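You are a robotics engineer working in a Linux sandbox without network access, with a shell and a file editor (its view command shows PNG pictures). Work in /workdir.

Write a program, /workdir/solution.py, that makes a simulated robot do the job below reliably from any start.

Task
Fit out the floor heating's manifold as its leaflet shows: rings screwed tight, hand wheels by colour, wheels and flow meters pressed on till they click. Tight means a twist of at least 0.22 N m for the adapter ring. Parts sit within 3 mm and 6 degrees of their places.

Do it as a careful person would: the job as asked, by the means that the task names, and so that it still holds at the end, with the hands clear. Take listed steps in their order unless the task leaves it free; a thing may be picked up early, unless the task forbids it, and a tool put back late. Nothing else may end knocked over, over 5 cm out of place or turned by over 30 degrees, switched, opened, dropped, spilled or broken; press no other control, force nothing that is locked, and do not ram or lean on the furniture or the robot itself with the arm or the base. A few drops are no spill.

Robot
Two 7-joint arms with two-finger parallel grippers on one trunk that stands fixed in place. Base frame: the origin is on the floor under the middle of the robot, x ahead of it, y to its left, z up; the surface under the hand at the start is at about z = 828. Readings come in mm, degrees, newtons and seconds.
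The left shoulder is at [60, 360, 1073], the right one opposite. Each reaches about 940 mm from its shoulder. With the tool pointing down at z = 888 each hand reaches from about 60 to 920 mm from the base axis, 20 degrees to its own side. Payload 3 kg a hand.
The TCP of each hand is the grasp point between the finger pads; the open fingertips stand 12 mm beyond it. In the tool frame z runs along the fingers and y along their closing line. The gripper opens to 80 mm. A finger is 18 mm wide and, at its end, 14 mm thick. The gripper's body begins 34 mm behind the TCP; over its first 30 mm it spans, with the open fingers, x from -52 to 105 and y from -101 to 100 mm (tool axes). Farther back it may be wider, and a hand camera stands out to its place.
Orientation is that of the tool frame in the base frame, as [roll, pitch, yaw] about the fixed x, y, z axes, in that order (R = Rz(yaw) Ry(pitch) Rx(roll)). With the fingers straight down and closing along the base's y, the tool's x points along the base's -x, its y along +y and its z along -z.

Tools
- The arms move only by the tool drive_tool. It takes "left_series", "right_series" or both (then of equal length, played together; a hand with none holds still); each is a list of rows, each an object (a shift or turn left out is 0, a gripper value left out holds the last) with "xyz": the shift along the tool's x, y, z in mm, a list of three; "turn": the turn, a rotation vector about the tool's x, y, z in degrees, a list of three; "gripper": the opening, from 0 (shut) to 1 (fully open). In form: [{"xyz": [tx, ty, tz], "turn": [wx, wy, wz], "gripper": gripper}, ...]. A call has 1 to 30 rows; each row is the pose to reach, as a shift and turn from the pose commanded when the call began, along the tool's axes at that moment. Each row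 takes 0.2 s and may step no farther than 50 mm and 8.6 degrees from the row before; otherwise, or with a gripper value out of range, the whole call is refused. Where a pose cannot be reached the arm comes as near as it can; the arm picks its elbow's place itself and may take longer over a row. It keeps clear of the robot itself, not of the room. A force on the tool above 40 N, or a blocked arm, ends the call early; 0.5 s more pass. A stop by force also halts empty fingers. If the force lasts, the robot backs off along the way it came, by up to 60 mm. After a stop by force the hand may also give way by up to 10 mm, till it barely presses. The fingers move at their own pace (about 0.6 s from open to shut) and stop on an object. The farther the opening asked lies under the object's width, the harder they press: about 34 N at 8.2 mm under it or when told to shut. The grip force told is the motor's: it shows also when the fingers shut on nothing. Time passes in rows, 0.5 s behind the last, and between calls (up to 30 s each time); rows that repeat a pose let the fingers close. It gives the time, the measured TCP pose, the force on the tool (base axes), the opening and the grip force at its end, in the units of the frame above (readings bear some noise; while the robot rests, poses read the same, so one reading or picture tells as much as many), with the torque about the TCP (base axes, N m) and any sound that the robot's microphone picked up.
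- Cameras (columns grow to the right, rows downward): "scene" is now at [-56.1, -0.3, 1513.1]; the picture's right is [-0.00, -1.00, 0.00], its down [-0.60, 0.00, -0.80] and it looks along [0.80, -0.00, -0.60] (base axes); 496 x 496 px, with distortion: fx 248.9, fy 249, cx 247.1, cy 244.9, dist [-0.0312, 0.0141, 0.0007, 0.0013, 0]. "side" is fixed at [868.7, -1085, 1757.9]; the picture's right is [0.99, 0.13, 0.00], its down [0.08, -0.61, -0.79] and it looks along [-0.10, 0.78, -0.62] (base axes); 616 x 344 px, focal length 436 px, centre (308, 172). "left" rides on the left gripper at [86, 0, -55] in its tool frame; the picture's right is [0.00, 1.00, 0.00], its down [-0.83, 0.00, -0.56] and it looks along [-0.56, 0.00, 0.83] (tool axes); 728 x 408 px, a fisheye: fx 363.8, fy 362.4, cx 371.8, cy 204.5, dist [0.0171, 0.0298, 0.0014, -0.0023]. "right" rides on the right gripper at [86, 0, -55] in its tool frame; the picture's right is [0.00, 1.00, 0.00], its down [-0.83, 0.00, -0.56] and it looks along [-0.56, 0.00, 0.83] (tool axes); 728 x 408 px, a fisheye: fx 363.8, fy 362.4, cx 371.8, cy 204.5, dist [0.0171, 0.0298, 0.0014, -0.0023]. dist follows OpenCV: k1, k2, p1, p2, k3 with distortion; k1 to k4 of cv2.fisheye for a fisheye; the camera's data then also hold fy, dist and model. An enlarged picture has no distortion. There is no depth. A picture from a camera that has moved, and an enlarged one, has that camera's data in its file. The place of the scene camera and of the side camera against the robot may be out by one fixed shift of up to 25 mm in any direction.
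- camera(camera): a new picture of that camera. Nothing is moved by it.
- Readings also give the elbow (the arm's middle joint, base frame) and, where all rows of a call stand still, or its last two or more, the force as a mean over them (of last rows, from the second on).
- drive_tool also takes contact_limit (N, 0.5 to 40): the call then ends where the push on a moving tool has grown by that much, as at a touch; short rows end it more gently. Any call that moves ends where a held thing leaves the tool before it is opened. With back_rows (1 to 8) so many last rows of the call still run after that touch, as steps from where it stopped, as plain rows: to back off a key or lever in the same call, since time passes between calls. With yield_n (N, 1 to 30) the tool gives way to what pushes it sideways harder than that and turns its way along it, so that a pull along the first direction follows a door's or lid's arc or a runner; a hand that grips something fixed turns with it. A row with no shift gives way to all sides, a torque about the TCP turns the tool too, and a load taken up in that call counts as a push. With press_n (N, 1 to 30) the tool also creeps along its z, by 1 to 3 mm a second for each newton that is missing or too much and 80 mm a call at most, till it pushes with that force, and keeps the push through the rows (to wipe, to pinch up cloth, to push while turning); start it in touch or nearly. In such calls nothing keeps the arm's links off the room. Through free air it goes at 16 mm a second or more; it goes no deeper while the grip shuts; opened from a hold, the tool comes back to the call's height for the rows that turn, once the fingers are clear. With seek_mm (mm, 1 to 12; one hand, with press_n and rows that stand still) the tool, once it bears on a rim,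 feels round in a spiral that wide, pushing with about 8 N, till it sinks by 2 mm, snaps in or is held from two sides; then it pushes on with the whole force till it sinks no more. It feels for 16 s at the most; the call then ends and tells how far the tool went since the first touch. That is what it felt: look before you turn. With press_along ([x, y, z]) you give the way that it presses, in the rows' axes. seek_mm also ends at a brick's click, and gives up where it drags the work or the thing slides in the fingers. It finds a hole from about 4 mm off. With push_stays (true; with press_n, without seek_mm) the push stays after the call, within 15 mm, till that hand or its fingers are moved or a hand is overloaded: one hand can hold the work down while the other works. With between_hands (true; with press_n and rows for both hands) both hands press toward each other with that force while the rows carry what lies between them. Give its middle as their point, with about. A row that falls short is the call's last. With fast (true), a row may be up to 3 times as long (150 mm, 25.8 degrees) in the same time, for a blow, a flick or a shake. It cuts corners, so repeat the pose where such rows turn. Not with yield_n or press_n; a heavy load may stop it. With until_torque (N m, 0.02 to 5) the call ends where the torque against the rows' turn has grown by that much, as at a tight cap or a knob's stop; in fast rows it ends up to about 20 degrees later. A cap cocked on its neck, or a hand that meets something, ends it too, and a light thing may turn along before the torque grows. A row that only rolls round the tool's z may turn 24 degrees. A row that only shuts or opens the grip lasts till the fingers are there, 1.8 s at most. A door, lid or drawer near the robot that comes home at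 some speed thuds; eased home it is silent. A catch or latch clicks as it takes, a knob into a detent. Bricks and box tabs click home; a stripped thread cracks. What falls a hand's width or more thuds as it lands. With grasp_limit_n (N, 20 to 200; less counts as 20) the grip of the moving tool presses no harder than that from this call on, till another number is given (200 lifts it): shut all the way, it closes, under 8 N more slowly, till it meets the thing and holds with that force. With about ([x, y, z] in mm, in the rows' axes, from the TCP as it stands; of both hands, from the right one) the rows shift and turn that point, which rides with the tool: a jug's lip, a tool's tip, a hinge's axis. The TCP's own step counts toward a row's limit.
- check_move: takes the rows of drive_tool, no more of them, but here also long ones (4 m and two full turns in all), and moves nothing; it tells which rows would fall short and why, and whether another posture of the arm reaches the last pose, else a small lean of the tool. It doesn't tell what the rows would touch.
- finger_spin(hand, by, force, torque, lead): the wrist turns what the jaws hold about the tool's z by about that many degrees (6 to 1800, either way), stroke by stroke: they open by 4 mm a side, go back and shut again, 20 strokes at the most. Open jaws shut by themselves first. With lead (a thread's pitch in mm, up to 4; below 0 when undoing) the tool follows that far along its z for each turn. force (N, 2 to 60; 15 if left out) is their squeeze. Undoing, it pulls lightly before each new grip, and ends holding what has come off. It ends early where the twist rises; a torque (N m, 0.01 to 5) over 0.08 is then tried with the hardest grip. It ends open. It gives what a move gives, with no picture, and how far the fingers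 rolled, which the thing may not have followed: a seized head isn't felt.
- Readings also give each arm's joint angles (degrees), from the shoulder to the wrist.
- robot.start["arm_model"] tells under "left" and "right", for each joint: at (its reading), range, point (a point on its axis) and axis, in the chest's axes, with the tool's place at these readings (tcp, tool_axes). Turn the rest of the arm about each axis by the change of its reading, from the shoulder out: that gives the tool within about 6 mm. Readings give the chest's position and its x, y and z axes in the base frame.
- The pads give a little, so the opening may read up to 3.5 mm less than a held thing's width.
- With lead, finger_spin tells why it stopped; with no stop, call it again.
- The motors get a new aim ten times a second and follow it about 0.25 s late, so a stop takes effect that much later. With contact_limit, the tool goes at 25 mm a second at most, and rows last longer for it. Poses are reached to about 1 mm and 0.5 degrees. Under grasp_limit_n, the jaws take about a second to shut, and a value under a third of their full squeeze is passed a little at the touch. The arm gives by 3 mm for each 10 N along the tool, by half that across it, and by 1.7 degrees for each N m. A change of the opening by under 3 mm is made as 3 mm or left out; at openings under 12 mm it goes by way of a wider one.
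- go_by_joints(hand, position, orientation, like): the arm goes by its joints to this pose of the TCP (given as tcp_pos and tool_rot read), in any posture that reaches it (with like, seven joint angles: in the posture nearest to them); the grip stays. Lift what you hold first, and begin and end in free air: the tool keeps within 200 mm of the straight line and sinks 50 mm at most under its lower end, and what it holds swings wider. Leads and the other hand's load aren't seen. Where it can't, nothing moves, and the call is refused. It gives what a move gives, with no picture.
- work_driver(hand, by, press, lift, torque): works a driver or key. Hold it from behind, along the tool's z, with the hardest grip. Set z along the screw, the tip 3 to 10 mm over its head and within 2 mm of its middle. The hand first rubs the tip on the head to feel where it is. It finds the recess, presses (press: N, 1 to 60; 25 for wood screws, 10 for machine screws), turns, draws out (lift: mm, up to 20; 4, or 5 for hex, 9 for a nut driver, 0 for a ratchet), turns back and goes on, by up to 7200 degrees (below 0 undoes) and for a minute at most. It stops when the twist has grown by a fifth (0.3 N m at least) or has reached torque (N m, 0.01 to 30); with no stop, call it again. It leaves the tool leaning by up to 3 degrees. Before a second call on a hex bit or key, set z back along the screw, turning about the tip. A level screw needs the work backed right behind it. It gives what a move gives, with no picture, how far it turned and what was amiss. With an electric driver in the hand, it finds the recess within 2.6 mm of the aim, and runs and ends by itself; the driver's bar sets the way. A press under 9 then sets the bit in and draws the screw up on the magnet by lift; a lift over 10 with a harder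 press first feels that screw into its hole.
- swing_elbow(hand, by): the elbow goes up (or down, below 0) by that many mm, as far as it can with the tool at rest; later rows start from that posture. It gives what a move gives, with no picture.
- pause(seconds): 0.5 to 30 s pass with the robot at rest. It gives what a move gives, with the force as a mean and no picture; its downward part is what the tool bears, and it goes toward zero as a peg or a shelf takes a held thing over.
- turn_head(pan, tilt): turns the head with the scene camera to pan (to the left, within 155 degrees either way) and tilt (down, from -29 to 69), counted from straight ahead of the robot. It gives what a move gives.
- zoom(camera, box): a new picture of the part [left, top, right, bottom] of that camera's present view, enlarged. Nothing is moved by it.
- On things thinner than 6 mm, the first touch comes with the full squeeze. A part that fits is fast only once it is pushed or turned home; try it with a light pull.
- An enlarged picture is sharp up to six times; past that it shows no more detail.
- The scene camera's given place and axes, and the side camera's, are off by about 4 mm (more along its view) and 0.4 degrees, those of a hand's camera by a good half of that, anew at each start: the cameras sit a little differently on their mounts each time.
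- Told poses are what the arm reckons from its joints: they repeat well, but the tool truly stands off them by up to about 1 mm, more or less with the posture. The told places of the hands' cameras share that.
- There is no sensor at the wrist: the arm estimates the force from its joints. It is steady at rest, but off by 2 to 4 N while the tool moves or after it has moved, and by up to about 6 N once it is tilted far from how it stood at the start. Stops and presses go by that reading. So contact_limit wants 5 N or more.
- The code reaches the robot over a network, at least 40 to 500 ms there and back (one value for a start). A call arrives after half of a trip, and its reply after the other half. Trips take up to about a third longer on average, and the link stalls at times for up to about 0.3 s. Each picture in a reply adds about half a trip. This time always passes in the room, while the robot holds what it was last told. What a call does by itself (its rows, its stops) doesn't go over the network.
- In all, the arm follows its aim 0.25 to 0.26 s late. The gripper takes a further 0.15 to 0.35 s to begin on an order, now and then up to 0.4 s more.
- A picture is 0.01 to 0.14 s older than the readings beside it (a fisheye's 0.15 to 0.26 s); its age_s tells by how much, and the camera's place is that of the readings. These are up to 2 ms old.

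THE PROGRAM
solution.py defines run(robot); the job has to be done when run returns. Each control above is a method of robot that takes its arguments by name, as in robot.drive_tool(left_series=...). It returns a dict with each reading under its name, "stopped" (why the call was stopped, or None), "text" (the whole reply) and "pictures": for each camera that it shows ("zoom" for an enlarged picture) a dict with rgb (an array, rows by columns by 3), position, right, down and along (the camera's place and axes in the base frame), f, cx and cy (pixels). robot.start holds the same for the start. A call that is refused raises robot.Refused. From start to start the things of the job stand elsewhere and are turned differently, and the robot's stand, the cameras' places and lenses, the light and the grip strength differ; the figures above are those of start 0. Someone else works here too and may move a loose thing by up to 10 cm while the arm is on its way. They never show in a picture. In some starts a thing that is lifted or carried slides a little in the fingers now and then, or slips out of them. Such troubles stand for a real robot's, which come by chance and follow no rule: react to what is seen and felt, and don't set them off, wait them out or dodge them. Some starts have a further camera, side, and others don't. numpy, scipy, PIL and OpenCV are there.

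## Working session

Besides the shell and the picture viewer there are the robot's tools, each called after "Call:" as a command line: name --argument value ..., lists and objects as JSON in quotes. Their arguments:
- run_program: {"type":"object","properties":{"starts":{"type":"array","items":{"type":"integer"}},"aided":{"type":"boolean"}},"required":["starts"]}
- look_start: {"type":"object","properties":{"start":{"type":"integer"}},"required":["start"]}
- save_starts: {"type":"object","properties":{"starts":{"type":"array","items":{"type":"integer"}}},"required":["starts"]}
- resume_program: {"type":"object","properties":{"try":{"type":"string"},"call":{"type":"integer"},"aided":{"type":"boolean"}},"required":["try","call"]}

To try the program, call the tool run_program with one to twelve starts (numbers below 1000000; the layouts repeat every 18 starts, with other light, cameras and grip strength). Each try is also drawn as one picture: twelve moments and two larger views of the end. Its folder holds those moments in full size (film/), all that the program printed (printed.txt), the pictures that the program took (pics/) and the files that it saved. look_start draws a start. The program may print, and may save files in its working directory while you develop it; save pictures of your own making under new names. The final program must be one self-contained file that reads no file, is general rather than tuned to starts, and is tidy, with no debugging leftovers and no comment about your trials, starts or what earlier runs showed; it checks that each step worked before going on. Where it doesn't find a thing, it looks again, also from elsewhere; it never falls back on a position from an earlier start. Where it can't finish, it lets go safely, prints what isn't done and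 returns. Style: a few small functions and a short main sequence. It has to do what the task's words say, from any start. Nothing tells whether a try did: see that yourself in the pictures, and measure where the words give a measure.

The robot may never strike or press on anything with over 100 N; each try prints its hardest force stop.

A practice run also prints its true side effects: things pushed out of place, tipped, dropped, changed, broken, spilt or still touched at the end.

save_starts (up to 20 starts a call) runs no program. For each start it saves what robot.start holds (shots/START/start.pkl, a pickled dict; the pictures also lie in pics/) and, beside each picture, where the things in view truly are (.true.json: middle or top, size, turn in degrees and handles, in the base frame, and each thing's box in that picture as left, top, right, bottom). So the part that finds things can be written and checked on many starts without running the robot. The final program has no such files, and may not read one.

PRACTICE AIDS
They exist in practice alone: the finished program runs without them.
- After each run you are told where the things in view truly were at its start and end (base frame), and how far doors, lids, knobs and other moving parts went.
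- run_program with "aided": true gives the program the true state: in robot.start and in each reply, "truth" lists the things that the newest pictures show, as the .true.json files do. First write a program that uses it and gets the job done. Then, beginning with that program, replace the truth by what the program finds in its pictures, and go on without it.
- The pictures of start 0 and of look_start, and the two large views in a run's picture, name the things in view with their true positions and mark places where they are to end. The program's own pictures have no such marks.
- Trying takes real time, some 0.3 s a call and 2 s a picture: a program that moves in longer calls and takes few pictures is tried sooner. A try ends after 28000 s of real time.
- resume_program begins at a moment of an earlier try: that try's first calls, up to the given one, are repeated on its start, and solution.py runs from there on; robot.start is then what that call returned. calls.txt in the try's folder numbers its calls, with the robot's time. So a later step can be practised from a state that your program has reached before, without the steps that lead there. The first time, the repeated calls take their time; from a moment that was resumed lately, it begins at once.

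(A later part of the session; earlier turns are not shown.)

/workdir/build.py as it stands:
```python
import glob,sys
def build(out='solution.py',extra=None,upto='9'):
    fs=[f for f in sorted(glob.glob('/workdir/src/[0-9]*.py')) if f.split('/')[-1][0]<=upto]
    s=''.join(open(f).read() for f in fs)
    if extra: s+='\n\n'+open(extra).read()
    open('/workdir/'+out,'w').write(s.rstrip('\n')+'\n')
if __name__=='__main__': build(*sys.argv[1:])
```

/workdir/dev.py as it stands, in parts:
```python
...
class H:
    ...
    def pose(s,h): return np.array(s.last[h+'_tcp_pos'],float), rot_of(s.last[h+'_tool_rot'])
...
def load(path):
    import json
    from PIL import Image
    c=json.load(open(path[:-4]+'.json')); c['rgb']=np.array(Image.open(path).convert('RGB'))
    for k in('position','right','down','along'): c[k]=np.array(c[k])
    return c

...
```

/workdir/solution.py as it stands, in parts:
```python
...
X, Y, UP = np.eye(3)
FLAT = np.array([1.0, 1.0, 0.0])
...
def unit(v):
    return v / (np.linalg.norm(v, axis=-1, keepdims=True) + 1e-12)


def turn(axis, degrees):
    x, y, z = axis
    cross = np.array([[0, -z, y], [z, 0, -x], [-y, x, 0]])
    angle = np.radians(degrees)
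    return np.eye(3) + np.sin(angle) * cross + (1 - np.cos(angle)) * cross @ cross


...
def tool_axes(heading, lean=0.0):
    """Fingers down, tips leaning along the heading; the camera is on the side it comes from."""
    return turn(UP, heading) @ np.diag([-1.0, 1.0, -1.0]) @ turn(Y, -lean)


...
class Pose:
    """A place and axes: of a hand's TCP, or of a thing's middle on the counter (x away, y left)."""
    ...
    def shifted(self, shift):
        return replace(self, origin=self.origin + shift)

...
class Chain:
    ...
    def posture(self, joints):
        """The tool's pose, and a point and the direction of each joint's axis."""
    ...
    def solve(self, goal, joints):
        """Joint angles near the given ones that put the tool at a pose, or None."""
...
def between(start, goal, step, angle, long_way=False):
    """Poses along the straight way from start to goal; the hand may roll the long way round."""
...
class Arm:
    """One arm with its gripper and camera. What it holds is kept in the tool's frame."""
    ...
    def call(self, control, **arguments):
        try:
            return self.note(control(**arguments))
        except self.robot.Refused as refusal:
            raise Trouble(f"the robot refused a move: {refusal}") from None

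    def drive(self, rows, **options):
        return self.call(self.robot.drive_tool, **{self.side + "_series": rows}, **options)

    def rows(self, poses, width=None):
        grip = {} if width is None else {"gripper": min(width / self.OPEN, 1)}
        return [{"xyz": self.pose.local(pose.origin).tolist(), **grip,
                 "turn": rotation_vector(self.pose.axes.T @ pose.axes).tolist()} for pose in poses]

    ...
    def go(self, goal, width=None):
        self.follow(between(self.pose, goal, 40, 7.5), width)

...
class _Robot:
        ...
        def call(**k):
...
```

Call:
run_program --starts '[38,44]'

```text
start 38: the program ran to its end; ended at 1472 s after 827 calls; force stops 0; side effects: none; picture: runs/030_start38/film.png
truly, at the start (base frame, mm): heating manifold middle [782.0, -80.0, 868.0], turned -92.0 degrees; valve insert middle [781.0, 328.0, 852.0], turned 116.0 degrees; valve insert middle [853.0, 158.0, 852.0], turned 46.0 degrees; valve insert middle [775.0, 208.0, 852.0], turned 152.0 degrees; valve insert middle [789.0, 138.0, 852.0], turned -88.0 degrees; adapter ring middle [694.0, 346.0, 840.0], turned -152.0 degrees; red hand wheel middle [716.0, -312.0, 852.0], turned 104.0 degrees; flow meter middle [844.0, -440.0, 844.0], turned 127.0 degrees; adapter ring middle [769.0, 278.0, 840.0], turned 77.0 degrees; yellow hand wheel middle [819.0, -375.0, 852.0], turned -91.0 degrees; flow meter middle [784.0, -492.0, 863.0], turned -91.0 degrees; adapter ring middle [702.0, 227.0, 840.0], turned 61.0 degrees; green hand wheel middle [700.0, -382.0, 852.0], turned 4.0 degrees; flow meter middle [744.0, -439.0, 863.0], turned -91.0 degrees; adapter ring middle [724.0, 150.0, 840.0], turned -89.0 degrees;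 blue hand wheel middle [790.0, -293.0, 852.0], turned -39.0 degrees
truly, at the end (base frame, mm): heating manifold middle [743.0, -83.0, 868.0], turned -94.0 degrees; valve insert middle [791.0, 7.0, 908.0], turned 33.0 degrees; valve insert middle [782.0, -117.0, 908.0], turned 42.0 degrees; valve insert middle [787.0, -55.0, 908.0], turned 135.0 degrees; valve insert middle [778.0, -179.0, 908.0], turned -114.0 degrees; adapter ring middle [791.0, 7.0, 908.0], turned 103.0 degrees; red hand wheel middle [791.0, 7.0, 927.0], turned 101.0 degrees; flow meter middle [700.0, -173.0, 909.0], turned -126.0 degrees; adapter ring middle [782.0, -117.0, 908.0], turned 32.0 degrees; yellow hand wheel middle [787.0, -55.0, 927.0], turned -61.0 degrees; flow meter middle [704.0, -111.0, 909.0], turned -69.0 degrees; adapter ring middle [787.0, -55.0, 908.0], turned -63.0 degrees; green hand wheel middle [782.0, -117.0, 927.0], turned 59.0 degrees; flow meter middle [714.0, 13.0, 909.0], turned -72.0 degrees; adapter ring middle [778.0, -179.0, 908.0], turned 61.0 degrees; blue hand wheel middle [778.0, -179.0, 927.0], turned 15.0 degrees
TROUBLE 165 pick the fingers have not got the adapter ring
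TROUBLE 187 put_in there is no spigot under the adapter ring
TROUBLE 201 put_in there is no spigot under the adapter ring
TROUBLE 236 put_in the adapter ring does not find its seat
real 2140 cpu 83 sim 1472.2

start 44: the program ran to its end; ended at 874 s after 441 calls; force stops 0; side effects: none; picture: runs/030_start44/film.png
truly, at the start (base frame, mm): heating manifold middle [805.0, 80.0, 868.0], turned -91.0 degrees; valve insert middle [844.0, 519.0, 852.0], turned -68.0 degrees; valve insert middle [841.0, 457.0, 852.0], turned -146.0 degrees; valve insert middle [758.0, 494.0, 852.0], turned 166.0 degrees; valve insert middle [834.0, 320.0, 852.0], turned 155.0 degrees; adapter ring middle [711.0, 497.0, 840.0], turned -90.0 degrees; red hand wheel middle [699.0, -154.0, 852.0], turned -5.0 degrees; flow meter middle [813.0, -294.0, 863.0], turned -92.0 degrees; adapter ring middle [710.0, 433.0, 840.0], turned -90.0 degrees; yellow hand wheel middle [819.0, -229.0, 852.0], turned -92.0 degrees; flow meter middle [830.0, -350.0, 844.0], turned -161.0 degrees; adapter ring middle [710.0, 369.0, 840.0], turned -90.0 degrees; green hand wheel middle [745.0, -231.0, 852.0], turned -44.0 degrees; flow meter middle [685.0, -252.0, 844.0], turned 44.0 degrees; adapter ring middle [710.0, 305.0, 840.0], turned -90.0 degrees; blue hand wheel middle [782.0, -146.0, 852.0], turned -74.0 degrees
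truly, at the end (base frame, mm): heating manifold middle [765.0, 83.0, 868.0], turned -91.0 degrees; valve insert middle [808.0, 175.0, 908.0], turned -54.0 degrees; valve insert middle [806.0, 52.0, 908.0], turned -166.0 degrees; valve insert middle [807.0, 113.0, 908.0], turned 69.0 degrees; valve insert middle [805.0, -10.0, 908.0], turned 137.0 degrees; adapter ring middle [807.0, 113.0, 908.0], turned 172.0 degrees; red hand wheel middle [699.0, -154.0, 852.0], turned -5.0 degrees; flow meter middle [813.0, -294.0, 863.0], turned -92.0 degrees; adapter ring middle [807.0, 51.0, 908.0], turned -122.0 degrees; yellow hand wheel middle [819.0, -229.0, 852.0], turned -92.0 degrees; flow meter middle [830.0, -350.0, 844.0], turned -161.0 degrees; adapter ring middle [806.0, -11.0, 912.0], turned -111.0 degrees; green hand wheel middle [745.0, -231.0, 852.0], turned -44.0 degrees; flow meter middle [685.0, -252.0, 844.0], turned 44.0 degrees; adapter ring middle [808.0, 175.0, 908.0], turned -44.0 degrees; blue hand wheel middle [782.0, -146.0, 852.0], turned -74.0 degrees
TROUBLE 115 pick there is no free way for the left hand
TROUBLE 150 pick there is no free way for the left hand
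TROUBLE 214 pick the fingers have not got the adapter ring
TROUBLE 432 view_manifold the left hand did not get there: None
TROUBLE 433 view_manifold the left hand did not get there: None
TROUBLE 434 view_manifold the left hand did not get there: None
TROUBLE 435 view_manifold the left hand did not get there: None
TROUBLE 436 view_manifold the left hand did not get there: None
TROUBLE 437 view_manifold the left hand did not get there: None
TROUBLE 438 view_manifold the left hand did not get there: None
TROUBLE 439 view_manifold the left hand did not get there: None
TROUBLE 440 view_manifold the left hand did not get there: None
Stopped, because the left hand did not get there: None. Not done: tightening at station 4, red hand wheel at station 1, yellow hand wheel at station 2, green hand wheel at station 3, blue hand wheel at station 4, flow meter at station 1, flow meter at station 2, flow meter at station 3, flow meter at station 4.
real 1239 cpu 39 sim 873.7
```

```bash
cd /workdir; sed -n '/^\[ 15[0-9]/,/^\[ 30[0-9]/p' runs/030_start38/log.txt | cut -c1-220 | head -120
```

```text
[ 152  270]   view_manifold <[744.2 -80.6 828. ] y-3.2 s1.74>
[ 152  270]   see/confirm d[-0.8 -0.2  0. ] turn 0.0 s1.21
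[ 152  270] -- done step 6
[ 152  270] fit adapter ring 3
[ 154  273]   inspect 
[ 154  273]   survey ada[702. 227.]t0:2.14 ada[769. 277.]t0:2.11 ada[725. 149.]t0:1.98 ada[695. 346.]t0:1.71
[ 154  273]   pick left <opt 6.2 at [702.3 226.8 857. ] h-0 lean36 span35+16>
[ 156  278]     see/pick d[0.4 0.7 0. ] turn 0.0 s1.86
[ 160  284]     feel_to False miss [ 0.1 -0.6  0.3] F[0.4 1.1 0.7]
[ 164  290]     set_jaws 0 w0.0 F[0.6 1.9 0.4]
[ 165  291]     set_jaws 51 w50.8 F[0.6 1.8 0.4]
[ 165  291]     TROUBLE the fingers have not got the adapter ring
[ 166  293] fit adapter ring 3
[ 168  296]   inspect 
[ 168  296]   survey ada[769. 277.]t0:2.09 ada[725. 149.]t0:2.03 ada[779. 189.]t0:2.01 ada[695. 346.]t0:1.82
[ 168  296]   pick left <opt 6.0 at [724.8 149.4 849.8] h84 lean45 span35+16>
[ 170  302]     see/pick d[-0.2  0.4  0. ] turn 0.0 s2.06
[ 174  310]     feel_to False miss [ 0.1 -0.3 -0.1] F[1.4 1.5 0.8]
[ 176  312]     set_jaws 0 w35.0 F[1.3 1.4 0.8]
[ 177  314]   put_in left 3
[ 177  314]     choose fit the adapter ring <opt 3.1 at [ 781.  -175.8  921.8] h160 lean45 span35+10>
[ 179  319]     view_manifold <[745.2 -79.8 828. ] y-3.0 s1.46>
[ 179  319]     see/held d[ 1.1  0.5 -0.3] foot[ 1.1  0.5 -0.3] turn -0.2 s0.98
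[ 179  319]     choose fit the adapter ring <opt 3.1 at [ 782.3 -174.9  923.1] h140 lean45 span35+10>
[ 185  335]     feel_to False miss [-0.2 -0.3  0.5] F[ 3.  -0.7  1.2]
[ 187  336]     see/held d[ 0.6 -0.5 -0.9] foot[ 0.6 -0.5 -0.9] turn -0.1 s0.80
[ 187  336]     see/check_aim d[-3.9 -3.9  0. ] turn 0.0 s0.00
[ 187  336]     TROUBLE there is no spigot under the adapter ring
[ 188  338] fit adapter ring 3
[ 188  338]   put_in left 3
[ 188  338]     choose fit the adapter ring <opt 3.1 at [ 781.5 -174.6  924. ] h160 lean45 span35+10>
[ 191  348]     view_manifold <[745.5 -80.  828. ] y-3.1 s1.46>
[ 191  348]     see/held d[0.2 0.1 0.8] foot[0.2 0.1 0.8] turn -0.2 s1.02
[ 191  348]     choose fit the adapter ring <opt 3.2 at [ 782.4 -175.1  923.9] h160 lean46 span35+10>
[ 197  364]     feel_to False miss [ 0.8 -0.2  0.4] F[ 0.8 -0.8  0.4]
[ 201  368]     see/held d[ 0.5 -0.2 -0.3] foot[ 0.5 -0.2 -0.3] turn 0.4 s0.85
[ 201  368]     see/check_aim d[-3.9 -3.9  0. ] turn 0.0 s0.00
[ 201  368]     TROUBLE there is no spigot under the adapter ring
[ 202  370] fit adapter ring 3
[ 202  370]   lay_down left
[ 205  378]     see/held d[ 0.6 -0.   0.8] foot[ 0.7 -0.   0.9] turn -1.0 s0.91
[ 205  378]     choose lay the adapter ring down <opt 2.7 at [716.7 215.5 852.1] h-70 lean46 span35+10>
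[ 208  396]     feel_to False miss [-0.5  0.2  0. ] F[-1.3  1.8 -0.7]
[ 210  399]     set_jaws 51 w50.8 F[-1.3  1.8 -0.6]
[ 213  405]   inspect 
[ 213  405]   survey ada[717. 216.]t0:2.15 ada[769. 277.]t0:2.08 ada[778. 189.]t0:2.06 ada[695. 346.]t0:1.75
[ 213  405]   pick left <opt 6.2 at [716.6 215.6 857. ] h-0 lean36 span35+16>
[ 215  410]     see/pick d[0.7 0.8 0. ] turn 0.0 s1.85
[ 218  416]     feel_to False miss [-0.1  0.5 -0.2] F[ 0.2 -0.4 -1.4]
[ 222  421]     set_jaws 0 w34.3 F[ 0.1 -1.3 -1.4]
[ 223  422]   put_in left 3
[ 223  422]     choose fit the adapter ring <opt 1.7 at [ 782.4 -175.1  929. ] h-40 lean36 span35+10>
[ 225  426]     view_manifold <[744.6 -80.  828. ] y-3.1 s1.45>
[ 225  426]     see/held d[ 0.3 -0.2  0.3] foot[ 0.2 -0.2  0.3] turn 0.3 s0.79
[ 225  426]     choose fit the adapter ring <opt 1.6 at [ 781.3 -174.9  928.6] h-40 lean36 span35+10>
[ 230  435]     feel_to False miss [ 0.   0.6 -0.4] F[ 1.5 -1.   0.4]
[ 234  438]     see/held d[-0.2  0.2 -0.2] foot[-0.2  0.2 -0.2] turn -0.1 s0.74
[ 234  438]     see/check_aim d[ 2.1 -1.   0. ] turn 0.0 s1.44
[ 235  440]     feel_to True miss [ 0.  -0.5 10.3] F[ 1.4 -1.9  1.7]
[ 236  444]     * drive_tool [781.1, -175.2, 931.9] [-180.0, 37.1, 140.3] F [0.9, -1.6, 1.9] M [0.06, 0.17, -0.03] w 33.7 g 28.9 stopped in row 2 (left hand): it sank and bears again, or is held from two sides; the comma
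[ 236  444]     TROUBLE the adapter ring does not find its seat
[ 237  446] fit adapter ring 3
[ 237  446]   put_in left 3
[ 237  446]     choose fit the adapter ring <opt 2.3 at [ 781.5 -175.1  928.8] h-20 lean36 span35+10>
[ 239  448]     view_manifold <[744.6 -83.7 828. ] y-3.5 s1.55>
[ 239  448]     see/held d[-1.   0.4 -2.4] foot[-0.8  0.3 -2.5] turn -1.6 s0.73
[ 239  448]     choose fit the adapter ring <opt 4.1 at [ 781.4 -179.2  931.4] h-20 lean35 span35+10>
[ 244  458]     feel_to False miss [-0.3  0.1 -0.2] F[ 1.3 -0.8 -1.5]
[ 246  459]     see/held d[ 0.2 -0.1 -0.3] foot[ 0.3 -0.1 -0.3] turn -0.3 s0.72
[ 246  459]     see/check_aim d[1.6 1.  0. ] turn 0.0 s1.39
[ 247  461]     feel_to True miss [-0.3  0.4  9. ] F[-0.4  1.  -4.4]
[ 249  464]   set_jaws 51 w51.5 F[ 1.  -0.1 -1.8]
[ 252  468]   view_manifold <[744.5 -83.5 828. ] y-3.3 s1.61>
[ 252  468]   see/confirm d[-0.5 -0.1  0. ] turn 0.0 s1.45
[ 252  468] -- done step 7
[ 252  468] fit adapter ring 2
[ 254  472]   inspect 
[ 254  472]   survey ada[769. 277.]t0:2.09 ada[778. 189.]t0:2.00 ada[695. 346.]t0:1.77
[ 254  472]   pick left <opt 1.4 at [769.3 276.8 849.6] h-0 lean24 span35+16>
[ 256  476]     see/pick d[0.5 1.4 0. ] turn 0.0 s1.88
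[ 260  483]     feel_to False miss [-0.7 -0.4  0.1] F[-0.6  1.9  0.9]
[ 264  488]     set_jaws 0 w35.3 F[-0.2  1.1  0.4]
[ 265  490]   put_in left 2
[ 265  490]     choose fit the adapter ring <opt 0.7 at [ 784.6 -116.8  921.6] h-40 lean24 span35+10>
[ 267  493]     view_manifold <[744.5 -83.4 828. ] y-3.4 s1.49>
[ 267  493]     see/held d[ 0.1 -0.1  0.8] foot[-0.  -0.   0.9] turn 1.1 s0.78
[ 267  493]     choose fit the adapter ring <opt 0.8 at [ 784.5 -116.7  920.8] h-40 lean25 span35+10>
[ 272  502]     feel_to False miss [ 0.2 -0.9 -0.5] F[ 1.5 -0.3  1.2]
[ 276  506]     see/held d[-0.1  0.1 -0.6] foot[-0.1  0.1 -0.6] turn 0.1 s0.82
[ 276  506]     see/check_aim d[-3.9  3.6  0. ] turn 0.0 s1.57
[ 277  508]     feel_to True miss [-0.2 -0.2  8.3] F[ 1.5 -1.6  1.1]
[ 279  510]   set_jaws 51 w51.5 F[ 2.  -0.8  0.1]
[ 282  515]   view_manifold <[744.5 -83.4 828. ] y-3.5 s1.61>
[ 282  515]   see/confirm d[-0.3  0.   0. ] turn 0.0 s1.44
[ 282  515] -- done step 8
[ 282  515] fit adapter ring 1
[ 284  519]   inspect 
[ 284  519]   survey ada[779. 189.]t0:2.02 ada[695. 346.]t0:1.83
[ 284  519]   pick left <opt 0.8 at [778.6 189.1 848.6] h-12 lean12 span35+16>
[ 286  523]     see/pick d[0.4 0.2 0. ] turn 0.0 s2.01
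[ 289  528]     feel_to False miss [-0.3 -0.1  0.5] F[-0.1 -0.8 -0.1]
[ 293  533]     set_jaws 0 w35.3 F[ 0.5  0.1 -0.3]
[ 294  535]   put_in left 1
[ 294  535]     choose fit the adapter ring <opt 0.7 at [788.3 -55.  920.6] h-30 lean12 span35+10>
[ 296  538]     view_manifold <[744.2 -82.9 828. ] y-3.4 s1.48>
[ 296  538]     see/held d[ 0.1 -0.   0.3] foot[-0.1  0.   0.3] turn 1.2 s0.62
[ 296  538]     choose fit the adapter ring <opt 0.2 at [787.7 -54.4 920.3] h-30 lean13 span35+10>
[ 300  546]     feel_to False miss [-0.2 -0.4 -0.6] F[ 0.4 -0.4 -0.1]
```

```bash
cd /workdir && sed -n '/^\[ 10[0-9]/,/^\[ 16[0-9]/p' runs/030_start44/log.txt | cut -c1-200; echo ......; sed -n '/^\[ 20[0-9]/,/^\[ 22[0-9]/p' runs/030_start44/log.txt | cut -c1-200; echo ....;  tail -50 runs/030_start44/log.txt | cut -c1-250 | head -34; tail -14 runs/030_start44/calls.txt | cut -c1-300
```

```text
[ 101  194]     feel_to False miss [0.3 0.1 0.4] F[0.5 1.  1.6]
[ 105  198]     see/held d[-0.   0.   0.3] foot[-0.2  0.1  0.3] turn 0.6 s0.75
[ 105  198]     see/check_aim d[ 0.  -0.3  0. ] turn 0.0 s1.81
[ 106  201]     feel_to True miss [0.3 0.2 6.3] F[ 1.1 -0.6  2.8]
[ 108  204]   set_jaws 31 w31.2 F[ 1.  -0.7  2.8]
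[ 111  208]   view_manifold <[765.3  81.3 828. ] y-0.4 s1.93>
[ 111  208]   see/confirm d[-0.4  0.4  0. ] turn 0.0 s1.44
[ 111  208] -- done step 4
[ 111  208] fit valve insert 1
[ 115  217]   inspect <valve insert [844.3 518.1 832. ] t0 b0 s1.41>
[ 115  217]   survey ada[711. 496.]t0:1.98 ada[711. 432.]t0:1.97 ada[711. 368.]t0:1.94 ada[710. 304.]t0:1.86 val[758. 493.]t0:1.40 val[844. 518.]t0:1.41
[ 115  217]   pick left <opt 0.4 at [757.9 493.4 870. ] h60 lean0 span15+16>
[ 115  217]     TROUBLE there is no free way for the left hand
[ 116  220] fit valve insert 1
[ 118  224]   inspect 
[ 118  224]   survey ada[711. 432.]t0:1.98 ada[712. 496.]t0:1.96 ada[711. 304.]t0:1.94 ada[711. 368.]t0:1.94 val[758. 494.]t0:1.51 val[844. 518.]t0:1.29
[ 118  224]   pick left <opt 0.6 at [758.2 493.7 870. ] h84 lean0 span15+16>
[ 120  229]     see/pick d[ 0.5 -0.9  0. ] turn 0.0 s1.31
[ 124  237]     feel_to False miss [-0.3  0.2 -0.6] F[-0.9 -0.6  1.8]
[ 128  242]     set_jaws 0 w14.1 F[-0.5  0.2  1.7]
[ 129  244]   put_in left 1
[ 129  244]     choose fit the valve insert <opt 0.0 at [807.5 112.  926. ] h-10 lean0 span15+10>
[ 131  248]     view_manifold <[765.7  81.2 828. ] y-0.4 s1.94>
[ 131  248]     see/held d[ 0.9 -0.2  0.7] foot[ 0.7 -0.1  0.7] turn 0.6 s0.64
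[ 131  248]     choose fit the valve insert <opt 0.1 at [806.9 112.1 925.3] h-10 lean1 span15+10>
[ 136  257]     feel_to False miss [-0.2  0.7  0.2] F[-0.1 -0.4  2.2]
[ 140  261]     see/held d[-0.5  0.1 -0.4] foot[-0.5  0.1 -0.4] turn 0.1 s0.62
[ 140  261]     see/check_aim d[-0.3  0.   0. ] turn 0.0 s1.81
[ 141  264]     feel_to True miss [-0.4 -0.2  7. ] F[-0.3 -0.5  2. ]
[ 143  267]   set_jaws 31 w31.0 F[-0.5 -0.6  1.8]
[ 146  272]   view_manifold <[765.7  81.2 828. ] y-0.3 s1.90>
[ 146  272]   see/confirm d[-0.7 -0.9  0. ] turn 0.0 s1.46
[ 146  272] -- done step 5
[ 146  272] fit valve insert 0
[ 150  282]   inspect <valve insert [844.1 518.5 832. ] t0 b0 s1.47>
[ 150  282]   survey ada[711. 496.]t0:1.99 ada[711. 432.]t0:1.98 ada[711. 368.]t0:1.95 ada[711. 304.]t0:1.85 val[844. 518.]t0:1.47
[ 150  282]   pick left <opt 1.8 at [844.1 518.5 871.6] h96 lean12 span15+16>
[ 150  282]     TROUBLE there is no free way for the left hand
[ 151  284] fit valve insert 0
[ 155  292]   inspect <valve insert [844.1 517.8 832. ] t0 b0 s1.47>
[ 155  292]   survey ada[711. 432.]t0:1.96 ada[711. 496.]t0:1.95 ada[710. 304.]t0:1.92 ada[711. 368.]t0:1.87 val[844. 518.]t0:1.47
[ 155  292]   pick left <opt 2.8 at [844.1 517.8 871.6] h-24 lean12 span15+16>
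[ 157  295]     see/pick d[0.4 0.5 0. ] turn 0.0 s1.39
[ 159  300]     feel_to False miss [-0.3  0.5 -0.3] F[ 0.5 -1.2  3.1]
[ 162  305]     set_jaws 0 w14.1 F[ 0.8 -1.7  2.7]
......
[ 201  372]   view_manifold <[765.3  80.7 828. ] y-0.5 s1.72>
[ 201  372]   see/confirm d[1.3 0.1 0. ] turn 0.0 s1.59
[ 201  372] -- done step 7
[ 201  372] fit adapter ring 2
[ 203  376]   inspect 
[ 203  376]   survey ada[711. 433.]t0:1.96 ada[712. 496.]t0:1.96 ada[711. 304.]t0:1.87
[ 203  376]   pick left <opt 0.3 at [711.3 432.6 848.6] h-0 lean12 span35+16>
[ 205  381]     see/pick d[-0.3 -0.9  0. ] turn 0.0 s1.72
[ 209  388]     feel_to False miss [-0.4  0.1  0.2] F[ 0.5 -0.1  2.4]
[ 213  394]     set_jaws 0 w0.0 F[ 0.5 -0.5  1.7]
[ 214  396]     set_jaws 51 w51.5 F[ 0.5 -0.5  1.7]
[ 214  396]     TROUBLE the fingers have not got the adapter ring
[ 215  397] fit adapter ring 2
[ 217  400]   inspect 
[ 217  400]   survey ada[764. 445.]t0:1.95 ada[712. 496.]t0:1.95 ada[711. 304.]t0:1.90
[ 217  400]   pick left <opt 0.3 at [763.7 444.8 848.6] h-0 lean12 span35+16>
[ 219  404]     see/pick d[-0.4 -0.2  0. ] turn 0.0 s1.78
[ 223  412]     feel_to False miss [ 0.1  0.3 -0.5] F[-0.7 -1.5  1.9]
....
[ 379  731]   * drive_tool [807.3, 112.7, 913.6] [179.7, -1.0, -156.7] F [0.7, 0.0, 1.8] M [-0.27, -0.15, -0.29] w 34.6 g 25.2 stopped in row 2 (left hand): the torque grew by the amount asked; the commanded pose is now the measured one []
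[ 383  738]   set_jaws 46 w46.0 F[0.6 0.8 0.6]
[ 384  740] -- done step 12
[ 384  740] screw_tight 2
[ 384  740]   choose screw the ring <opt 1.3 at [807.6  50.5 918.5] h-20 lean5 span35+11>
[ 386  744]   view_manifold <[765.7  82.1 828. ] y-0.6 s1.71>
[ 386  744]   choose screw the ring <opt 1.2 at [807.4  50.7 918.5] h-20 lean5 span35+11>
[ 391  753]   feel_to False miss [-0.6  0.5  0.4] F[1.1 0.5 1.8]
[ 422  835]   * drive_tool [807.6, 50.7, 916.1] [-179.0, 3.7, 163.6] F [-0.1, 0.1, 2.6] M [-0.02, -0.09, 0.18] w 35.5 g 24.6  []
[ 424  841]   * drive_tool [807.5, 50.7, 914.6] [-179.1, 3.3, 163.2] F [-0.5, -0.1, 0.4] M [-0.06, -0.14, 0.21] w 35.5 g 24.5  []
[ 426  845]   * drive_tool [807.1, 50.9, 915.2] [-179.1, 3.5, -156.5] F [0.2, -0.2, 1.9] M [0.11, -0.04, 0.07] w 35.1 g 25.9 stopped in row 2 (left hand): the torque grew by the amount asked; the commanded pose is now the measured one []
[ 430  853]   set_jaws 46 w45.8 F[ 1.2 -0.4  1.2]
[ 431  856] -- done step 13
[ 431  856] screw_tight 3
[ 431  856]   choose screw the ring <opt 2.5 at [806.8 -11.3 918.5] h20 lean15 span35+11>
[ 432  858]   * drive_tool [794.4, 64.3, 986.5] [-179.0, 3.1, 117.2] F [-0.1, -0.8, 0.2] M [0.2, 0.07, 0.08] w 45.8 g 0.1  ['left hand out of reach, approached as far as the arm can: row 2 (row 2: joint 4 at its end (1 is at the shoulder); short by 2
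[ 432  858]   TROUBLE the left hand did not get there: None
[ 432  858] screw_tight 3
[ 432  858]   choose screw the ring <opt 2.5 at [806.8 -11.3 918.5] h20 lean15 span35+11>
[ 433  860]   * drive_tool [794.2, 65.5, 988.0] [-178.9, 3.1, 117.7] F [-0.4, -0.8, 1.0] M [0.1, -0.23, 0.07] w 45.8 g 0.1  ['left hand out of reach, approached as far as the arm can: row 2 (row 2: joint 4 at its end (1 is at the shoulder); short by 
[ 433  860]   TROUBLE the left hand did not get there: None
[ 433  860] screw_tight 3
[ 433  860]   choose screw the ring <opt 2.5 at [806.8 -11.3 918.5] h20 lean15 span35+11>
[ 434  862]   * drive_tool [793.7, 66.6, 988.3] [-178.8, 3.0, 117.7] F [-0.2, -0.7, 1.3] M [0.22, -0.06, 0.07] w 45.8 g 0.1  ['left hand out of reach, approached as far as the arm can: row 2 (row 2: joint 4 at its end (1 is at the shoulder); short by
[ 434  862]   TROUBLE the left hand did not get there: None
[ 434  862] screw_tight 3
[ 434  862]   choose screw the ring <opt 2.5 at [806.8 -11.3 918.5] h20 lean15 span35+11>
[ 435  864]   * drive_tool [792.8, 67.6, 989.2] [-178.3, 2.7, 118.2] F [-0.1, -1.0, 1.0] M [0.11, 0.0, 0.06] w 45.8 g 0.1  ['left hand out of reach, approached as far as the arm can: row 2 (row 2: joint 4 at its end (1 is at the shoulder); short by 3
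[ 435  864]   TROUBLE the left hand did not get there: None
[ 435  864] screw_tight 3
[ 435  864]   choose screw the ring <opt 2.5 at [806.8 -11.3 918.5] h20 lean15 span35+11>
[ 436  865]   * drive_tool [792.8, 68.3, 990.3] [-178.3, 2.7, 118.2] F [0.1, -1.3, 0.9] M [-0.07, -0.01, 0.18] w 45.8 g 0.0  ['left hand out of reach, approached as far as the arm can: row 2 (row 2: joint 4 at its end (1 is at the shoulder); short by
[ 436  865]   TROUBLE the left hand did not get there: None
[ 436  865] screw_tight 3
428 850.0 s drive_tool
429 851.2 s drive_tool
430 852.9 s drive_tool
431 856.2 s drive_tool
432 858.2 s drive_tool
433 860.0 s drive_tool
434 861.8 s drive_tool
435 863.6 s drive_tool
436 865.3 s drive_tool
437 867.1 s drive_tool
438 868.8 s drive_tool
439 870.6 s drive_tool
440 872.4 s drive_tool
441 873.7 s drive_tool
```

```bash
cd /workdir && grep -a "out of reach" runs/030_start44/log.txt | head -2 | cut -c100-900; grep -ac "out of reach" runs/030_start38/log.txt runs/02[258]*/log.txt; python3 - <<'E'
import pickle
s=pickle.load(open('shots/8/start.pkl','rb')); print(s['arm_model']['left']['range'])
E
```

```text
07, 0.08] w 45.8 g 0.1  ['left hand out of reach, approached as far as the arm can: row 2 (row 2: joint 4 at its end (1 is at the shoulder); short by 20.0 mm and 2.0 degrees)']
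.23, 0.07] w 45.8 g 0.1  ['left hand out of reach, approached as far as the arm can: row 2 (row 2: joint 4 at its end (1 is at the shoulder); short by 36.0 mm and 4.0 degrees)']
runs/030_start38/log.txt:0
runs/022_start2/log.txt:0
runs/022_start7/log.txt:0
runs/025_start20/log.txt:0
runs/025_start22/log.txt:0
runs/028_start26/log.txt:0
runs/028_start32/log.txt:0
[[-164.0, 164.0], [-99.0, 99.0], [-164.0, 164.0], [6.0, 174.0], [-164.0, 164.0], [-33.0, 179.0], [-209.0, 119.0]]
```

View /workdir/runs/030_start38/film.png

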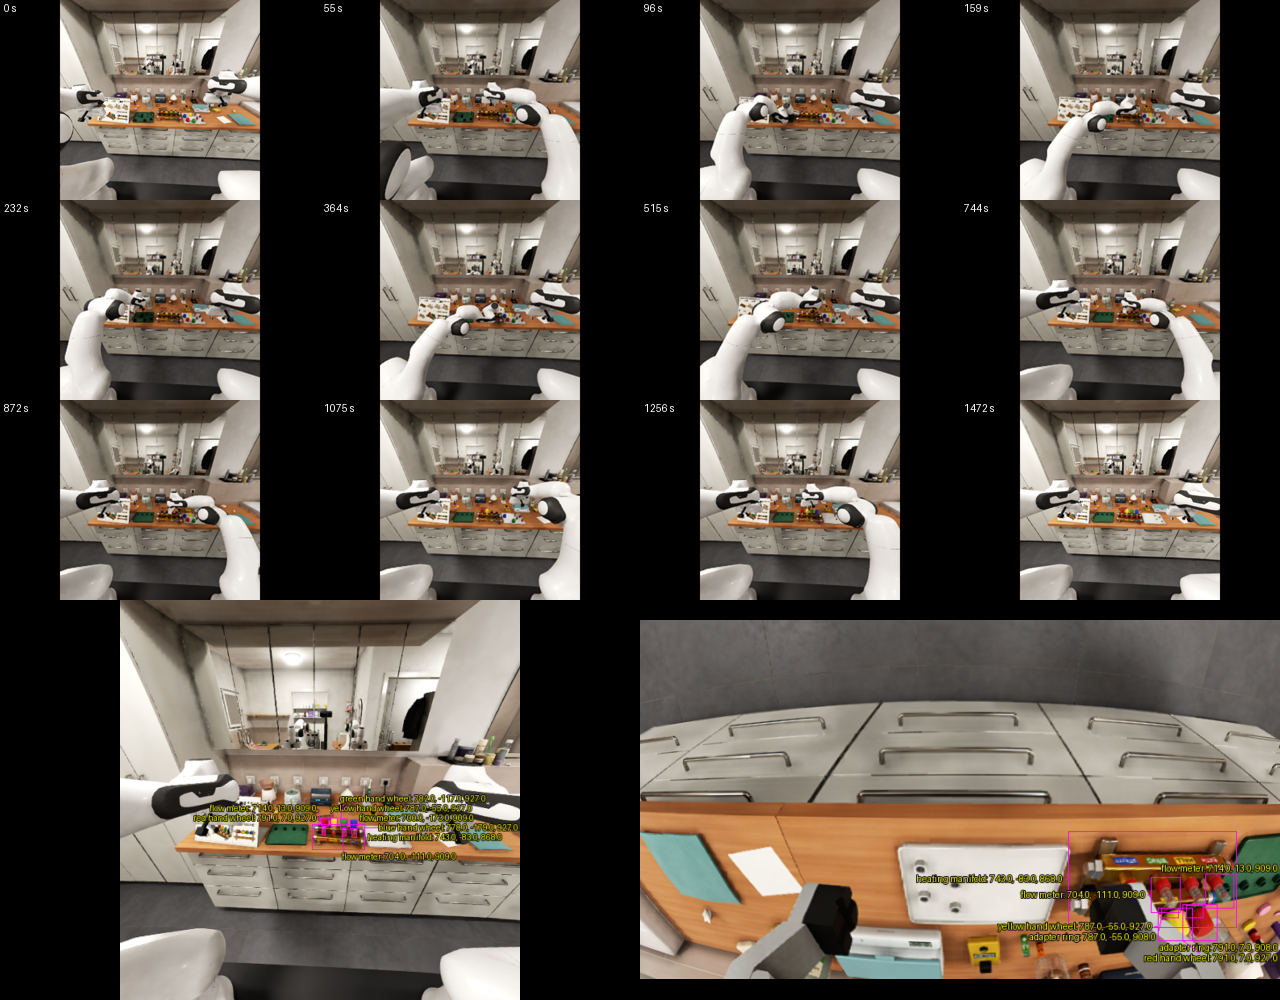

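```bash
cd /workdir && cat > exp.py <<'E'
np.set_printoptions(precision=1, suppress=True, linewidth=200)
def run(robot):
    L=Arm(robot,'left'); L.go(L.park)
    def show(t,r=None):
        p=L.chain.posture(L.joints)[0]
        m=L.chain.solve(L.pose,np.clip(L.joints,L.chain.low,L.chain.high))
        print(t,L.pose.origin,'q',L.joints,'fk err',p.origin-L.pose.origin,'my q4',None if m is None else m[3].round(),[l[-70:] for l in (r['text'].split('\n') if r else []) if 'reach' in l])
    a=Pose(np.array([740,80,1030.]),tool_axes(-20,5)@turn(UP,45)); L.go(a); show('a')
    for x in (770,785,795,805,815,825):
        r=L.drive(L.rows(between(L.pose,Pose(np.array([x,50,1030.]),a.axes),40,7.5))); show(x,r)
    r=L.drive(L.rows(between(L.pose,a,40,7.5))); show('back',r)
    r=L.drive(L.rows(between(L.pose,a,40,7.5))); show('back',r)
    goal=L.pose.shifted(40*unit((L.chain.shoulder-L.pose.origin)*FLAT)+30*UP)
    like=L.chain.solve(goal,np.clip(L.joints,L.chain.low,L.chain.high)); print(goal.origin,like)
    r=L.call(robot.go_by_joints,hand='left',position=goal.origin.tolist(),orientation=Rotation.from_matrix(goal.axes).as_euler('xyz',degrees=True).tolist(),like=like.tolist()); show('joints',r); print(r['text'][-300:])
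E
python3 build.py solution.py exp.py
```

```text
(no output)
```

Call:
run_program --starts '[44]'

```text
start 44: the program ran to its end; ended at 18 s after 11 calls; force stops 0; side effects: none; picture: runs/031_start44/film.png
truly, at the start (base frame, mm): heating manifold middle [805.0, 80.0, 868.0], turned -91.0 degrees; valve insert middle [844.0, 519.0, 852.0], turned -68.0 degrees; valve insert middle [841.0, 457.0, 852.0], turned -146.0 degrees; valve insert middle [758.0, 494.0, 852.0], turned 166.0 degrees; valve insert middle [834.0, 320.0, 852.0], turned 155.0 degrees; adapter ring middle [711.0, 497.0, 840.0], turned -90.0 degrees; red hand wheel middle [699.0, -154.0, 852.0], turned -5.0 degrees; flow meter middle [813.0, -294.0, 863.0], turned -92.0 degrees; adapter ring middle [710.0, 433.0, 840.0], turned -90.0 degrees; yellow hand wheel middle [819.0, -229.0, 852.0], turned -92.0 degrees; flow meter middle [830.0, -350.0, 844.0], turned -161.0 degrees; adapter ring middle [710.0, 369.0, 840.0], turned -90.0 degrees; green hand wheel middle [745.0, -231.0, 852.0], turned -44.0 degrees; flow meter middle [685.0, -252.0, 844.0], turned 44.0 degrees; adapter ring middle [710.0, 305.0, 840.0], turned -90.0 degrees; blue hand wheel middle [782.0, -146.0, 852.0], turned -74.0 degrees
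truly, at the end (base frame, mm): heating manifold middle [805.0, 80.0, 868.0], turned -91.0 degrees; valve insert middle [844.0, 519.0, 852.0], turned -68.0 degrees; valve insert middle [841.0, 457.0, 852.0], turned -146.0 degrees; valve insert middle [758.0, 494.0, 852.0], turned 166.0 degrees; valve insert middle [834.0, 320.0, 852.0], turned 155.0 degrees; adapter ring middle [711.0, 497.0, 840.0], turned -90.0 degrees; red hand wheel middle [699.0, -154.0, 852.0], turned -5.0 degrees; flow meter middle [813.0, -294.0, 863.0], turned -92.0 degrees; adapter ring middle [710.0, 433.0, 840.0], turned -90.0 degrees; yellow hand wheel middle [819.0, -229.0, 852.0], turned -92.0 degrees; flow meter middle [830.0, -350.0, 844.0], turned -161.0 degrees; adapter ring middle [710.0, 369.0, 840.0], turned -90.0 degrees; green hand wheel middle [745.0, -231.0, 852.0], turned -44.0 degrees; flow meter middle [685.0, -252.0, 844.0], turned 44.0 degrees; adapter ring middle [710.0, 305.0, 840.0], turned -90.0 degrees; blue hand wheel middle [782.0, -146.0, 852.0], turned -74.0 degrees
a [ 740.6   80.4 1030. ] q [ 19.6  33.5   3.7  77.8  -2.3  64.  -41.6] fk err [-0.1 -0.1  0.1] my q4 78.0 []
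770 [ 770.3   50.4 1030.1] q [ 21.3  43.1   3.7  61.9  -3.1  69.9 -40.1] fk err [0.1 0.9 0.1] my q4 62.0 []
785 [ 784.6   50.2 1029.9] q [ 21.5  48.    3.5  53.4  -3.4  73.8 -40.5] fk err [-0.6 -1.1  0.1] my q4 53.0 []
795 [ 794.9   49.4 1029.9] q [ 21.3  52.    3.6  46.4  -3.1  76.5 -41. ] fk err [-0.2 -0.8  0.6] my q4 47.0 []
805 [ 805.    49.8 1030.4] q [ 21.5  60.6   3.5  30.8  -3.   83.7 -41.7] fk err [-0.1 -0.7  0.9] my q4 None []
815 [ 806.1   51.3 1029.8] q [ 21.4  61.3   3.4  29.8  -3.   84.1 -41.8] fk err [ 0.1  0.1 -0.6] my q4 None [' row 1 (row 1: the arm is stretched; short by 10.0 mm and 0.0 degrees)']
825 [ 806.    51.2 1029.8] q [ 21.4  61.2   3.4  29.8  -3.   84.1 -41.8] fk err [0.2 0.2 0.8] my q4 None [' row 1 (row 1: the arm is stretched; short by 19.0 mm and 0.0 degrees)']
back [ 740.    80.1 1029.2] q [ 21.5  33.    1.3  78.8  -1.1  62.9 -42. ] fk err [-0.3 -0.5  0.2] my q4 79.0 []
back [ 740.2   79.7 1030.9] q [ 21.4  33.5   1.4  77.6  -0.9  64.2 -42.2] fk err [-0.  -0.5  0. ] my q4 78.0 []
[ 703.2   95.  1060.9] [ 21.2  24.    1.5  88.1  -0.7  63.1 -42.2]
joints [ 702.9   95.4 1061.4] q [ 21.1  23.9   1.6  88.2  -0.8  63.1 -42.1] fk err [-0.1 -0.4  0.4] my q4 88.0 []
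nt: [0.06, 0.1, 0.23]
right_width: 80.0
right_grip_force: 0.0
right_joint angles: [9.4, -8.1, 5.4, 121.0, 0.9, 67.1, 14.4]
right_elbow: [95.0, -345.9, 1397.0]
chest position: [-0.1, 0.3, 1073.1]
chest axes: [[1.0, 0.0, 0.0001], [0.0, 1.0, -0.0001], [-0.0001, 0.0001, 1.0]]
head pan, tilt: [1.1, 24.3]
```

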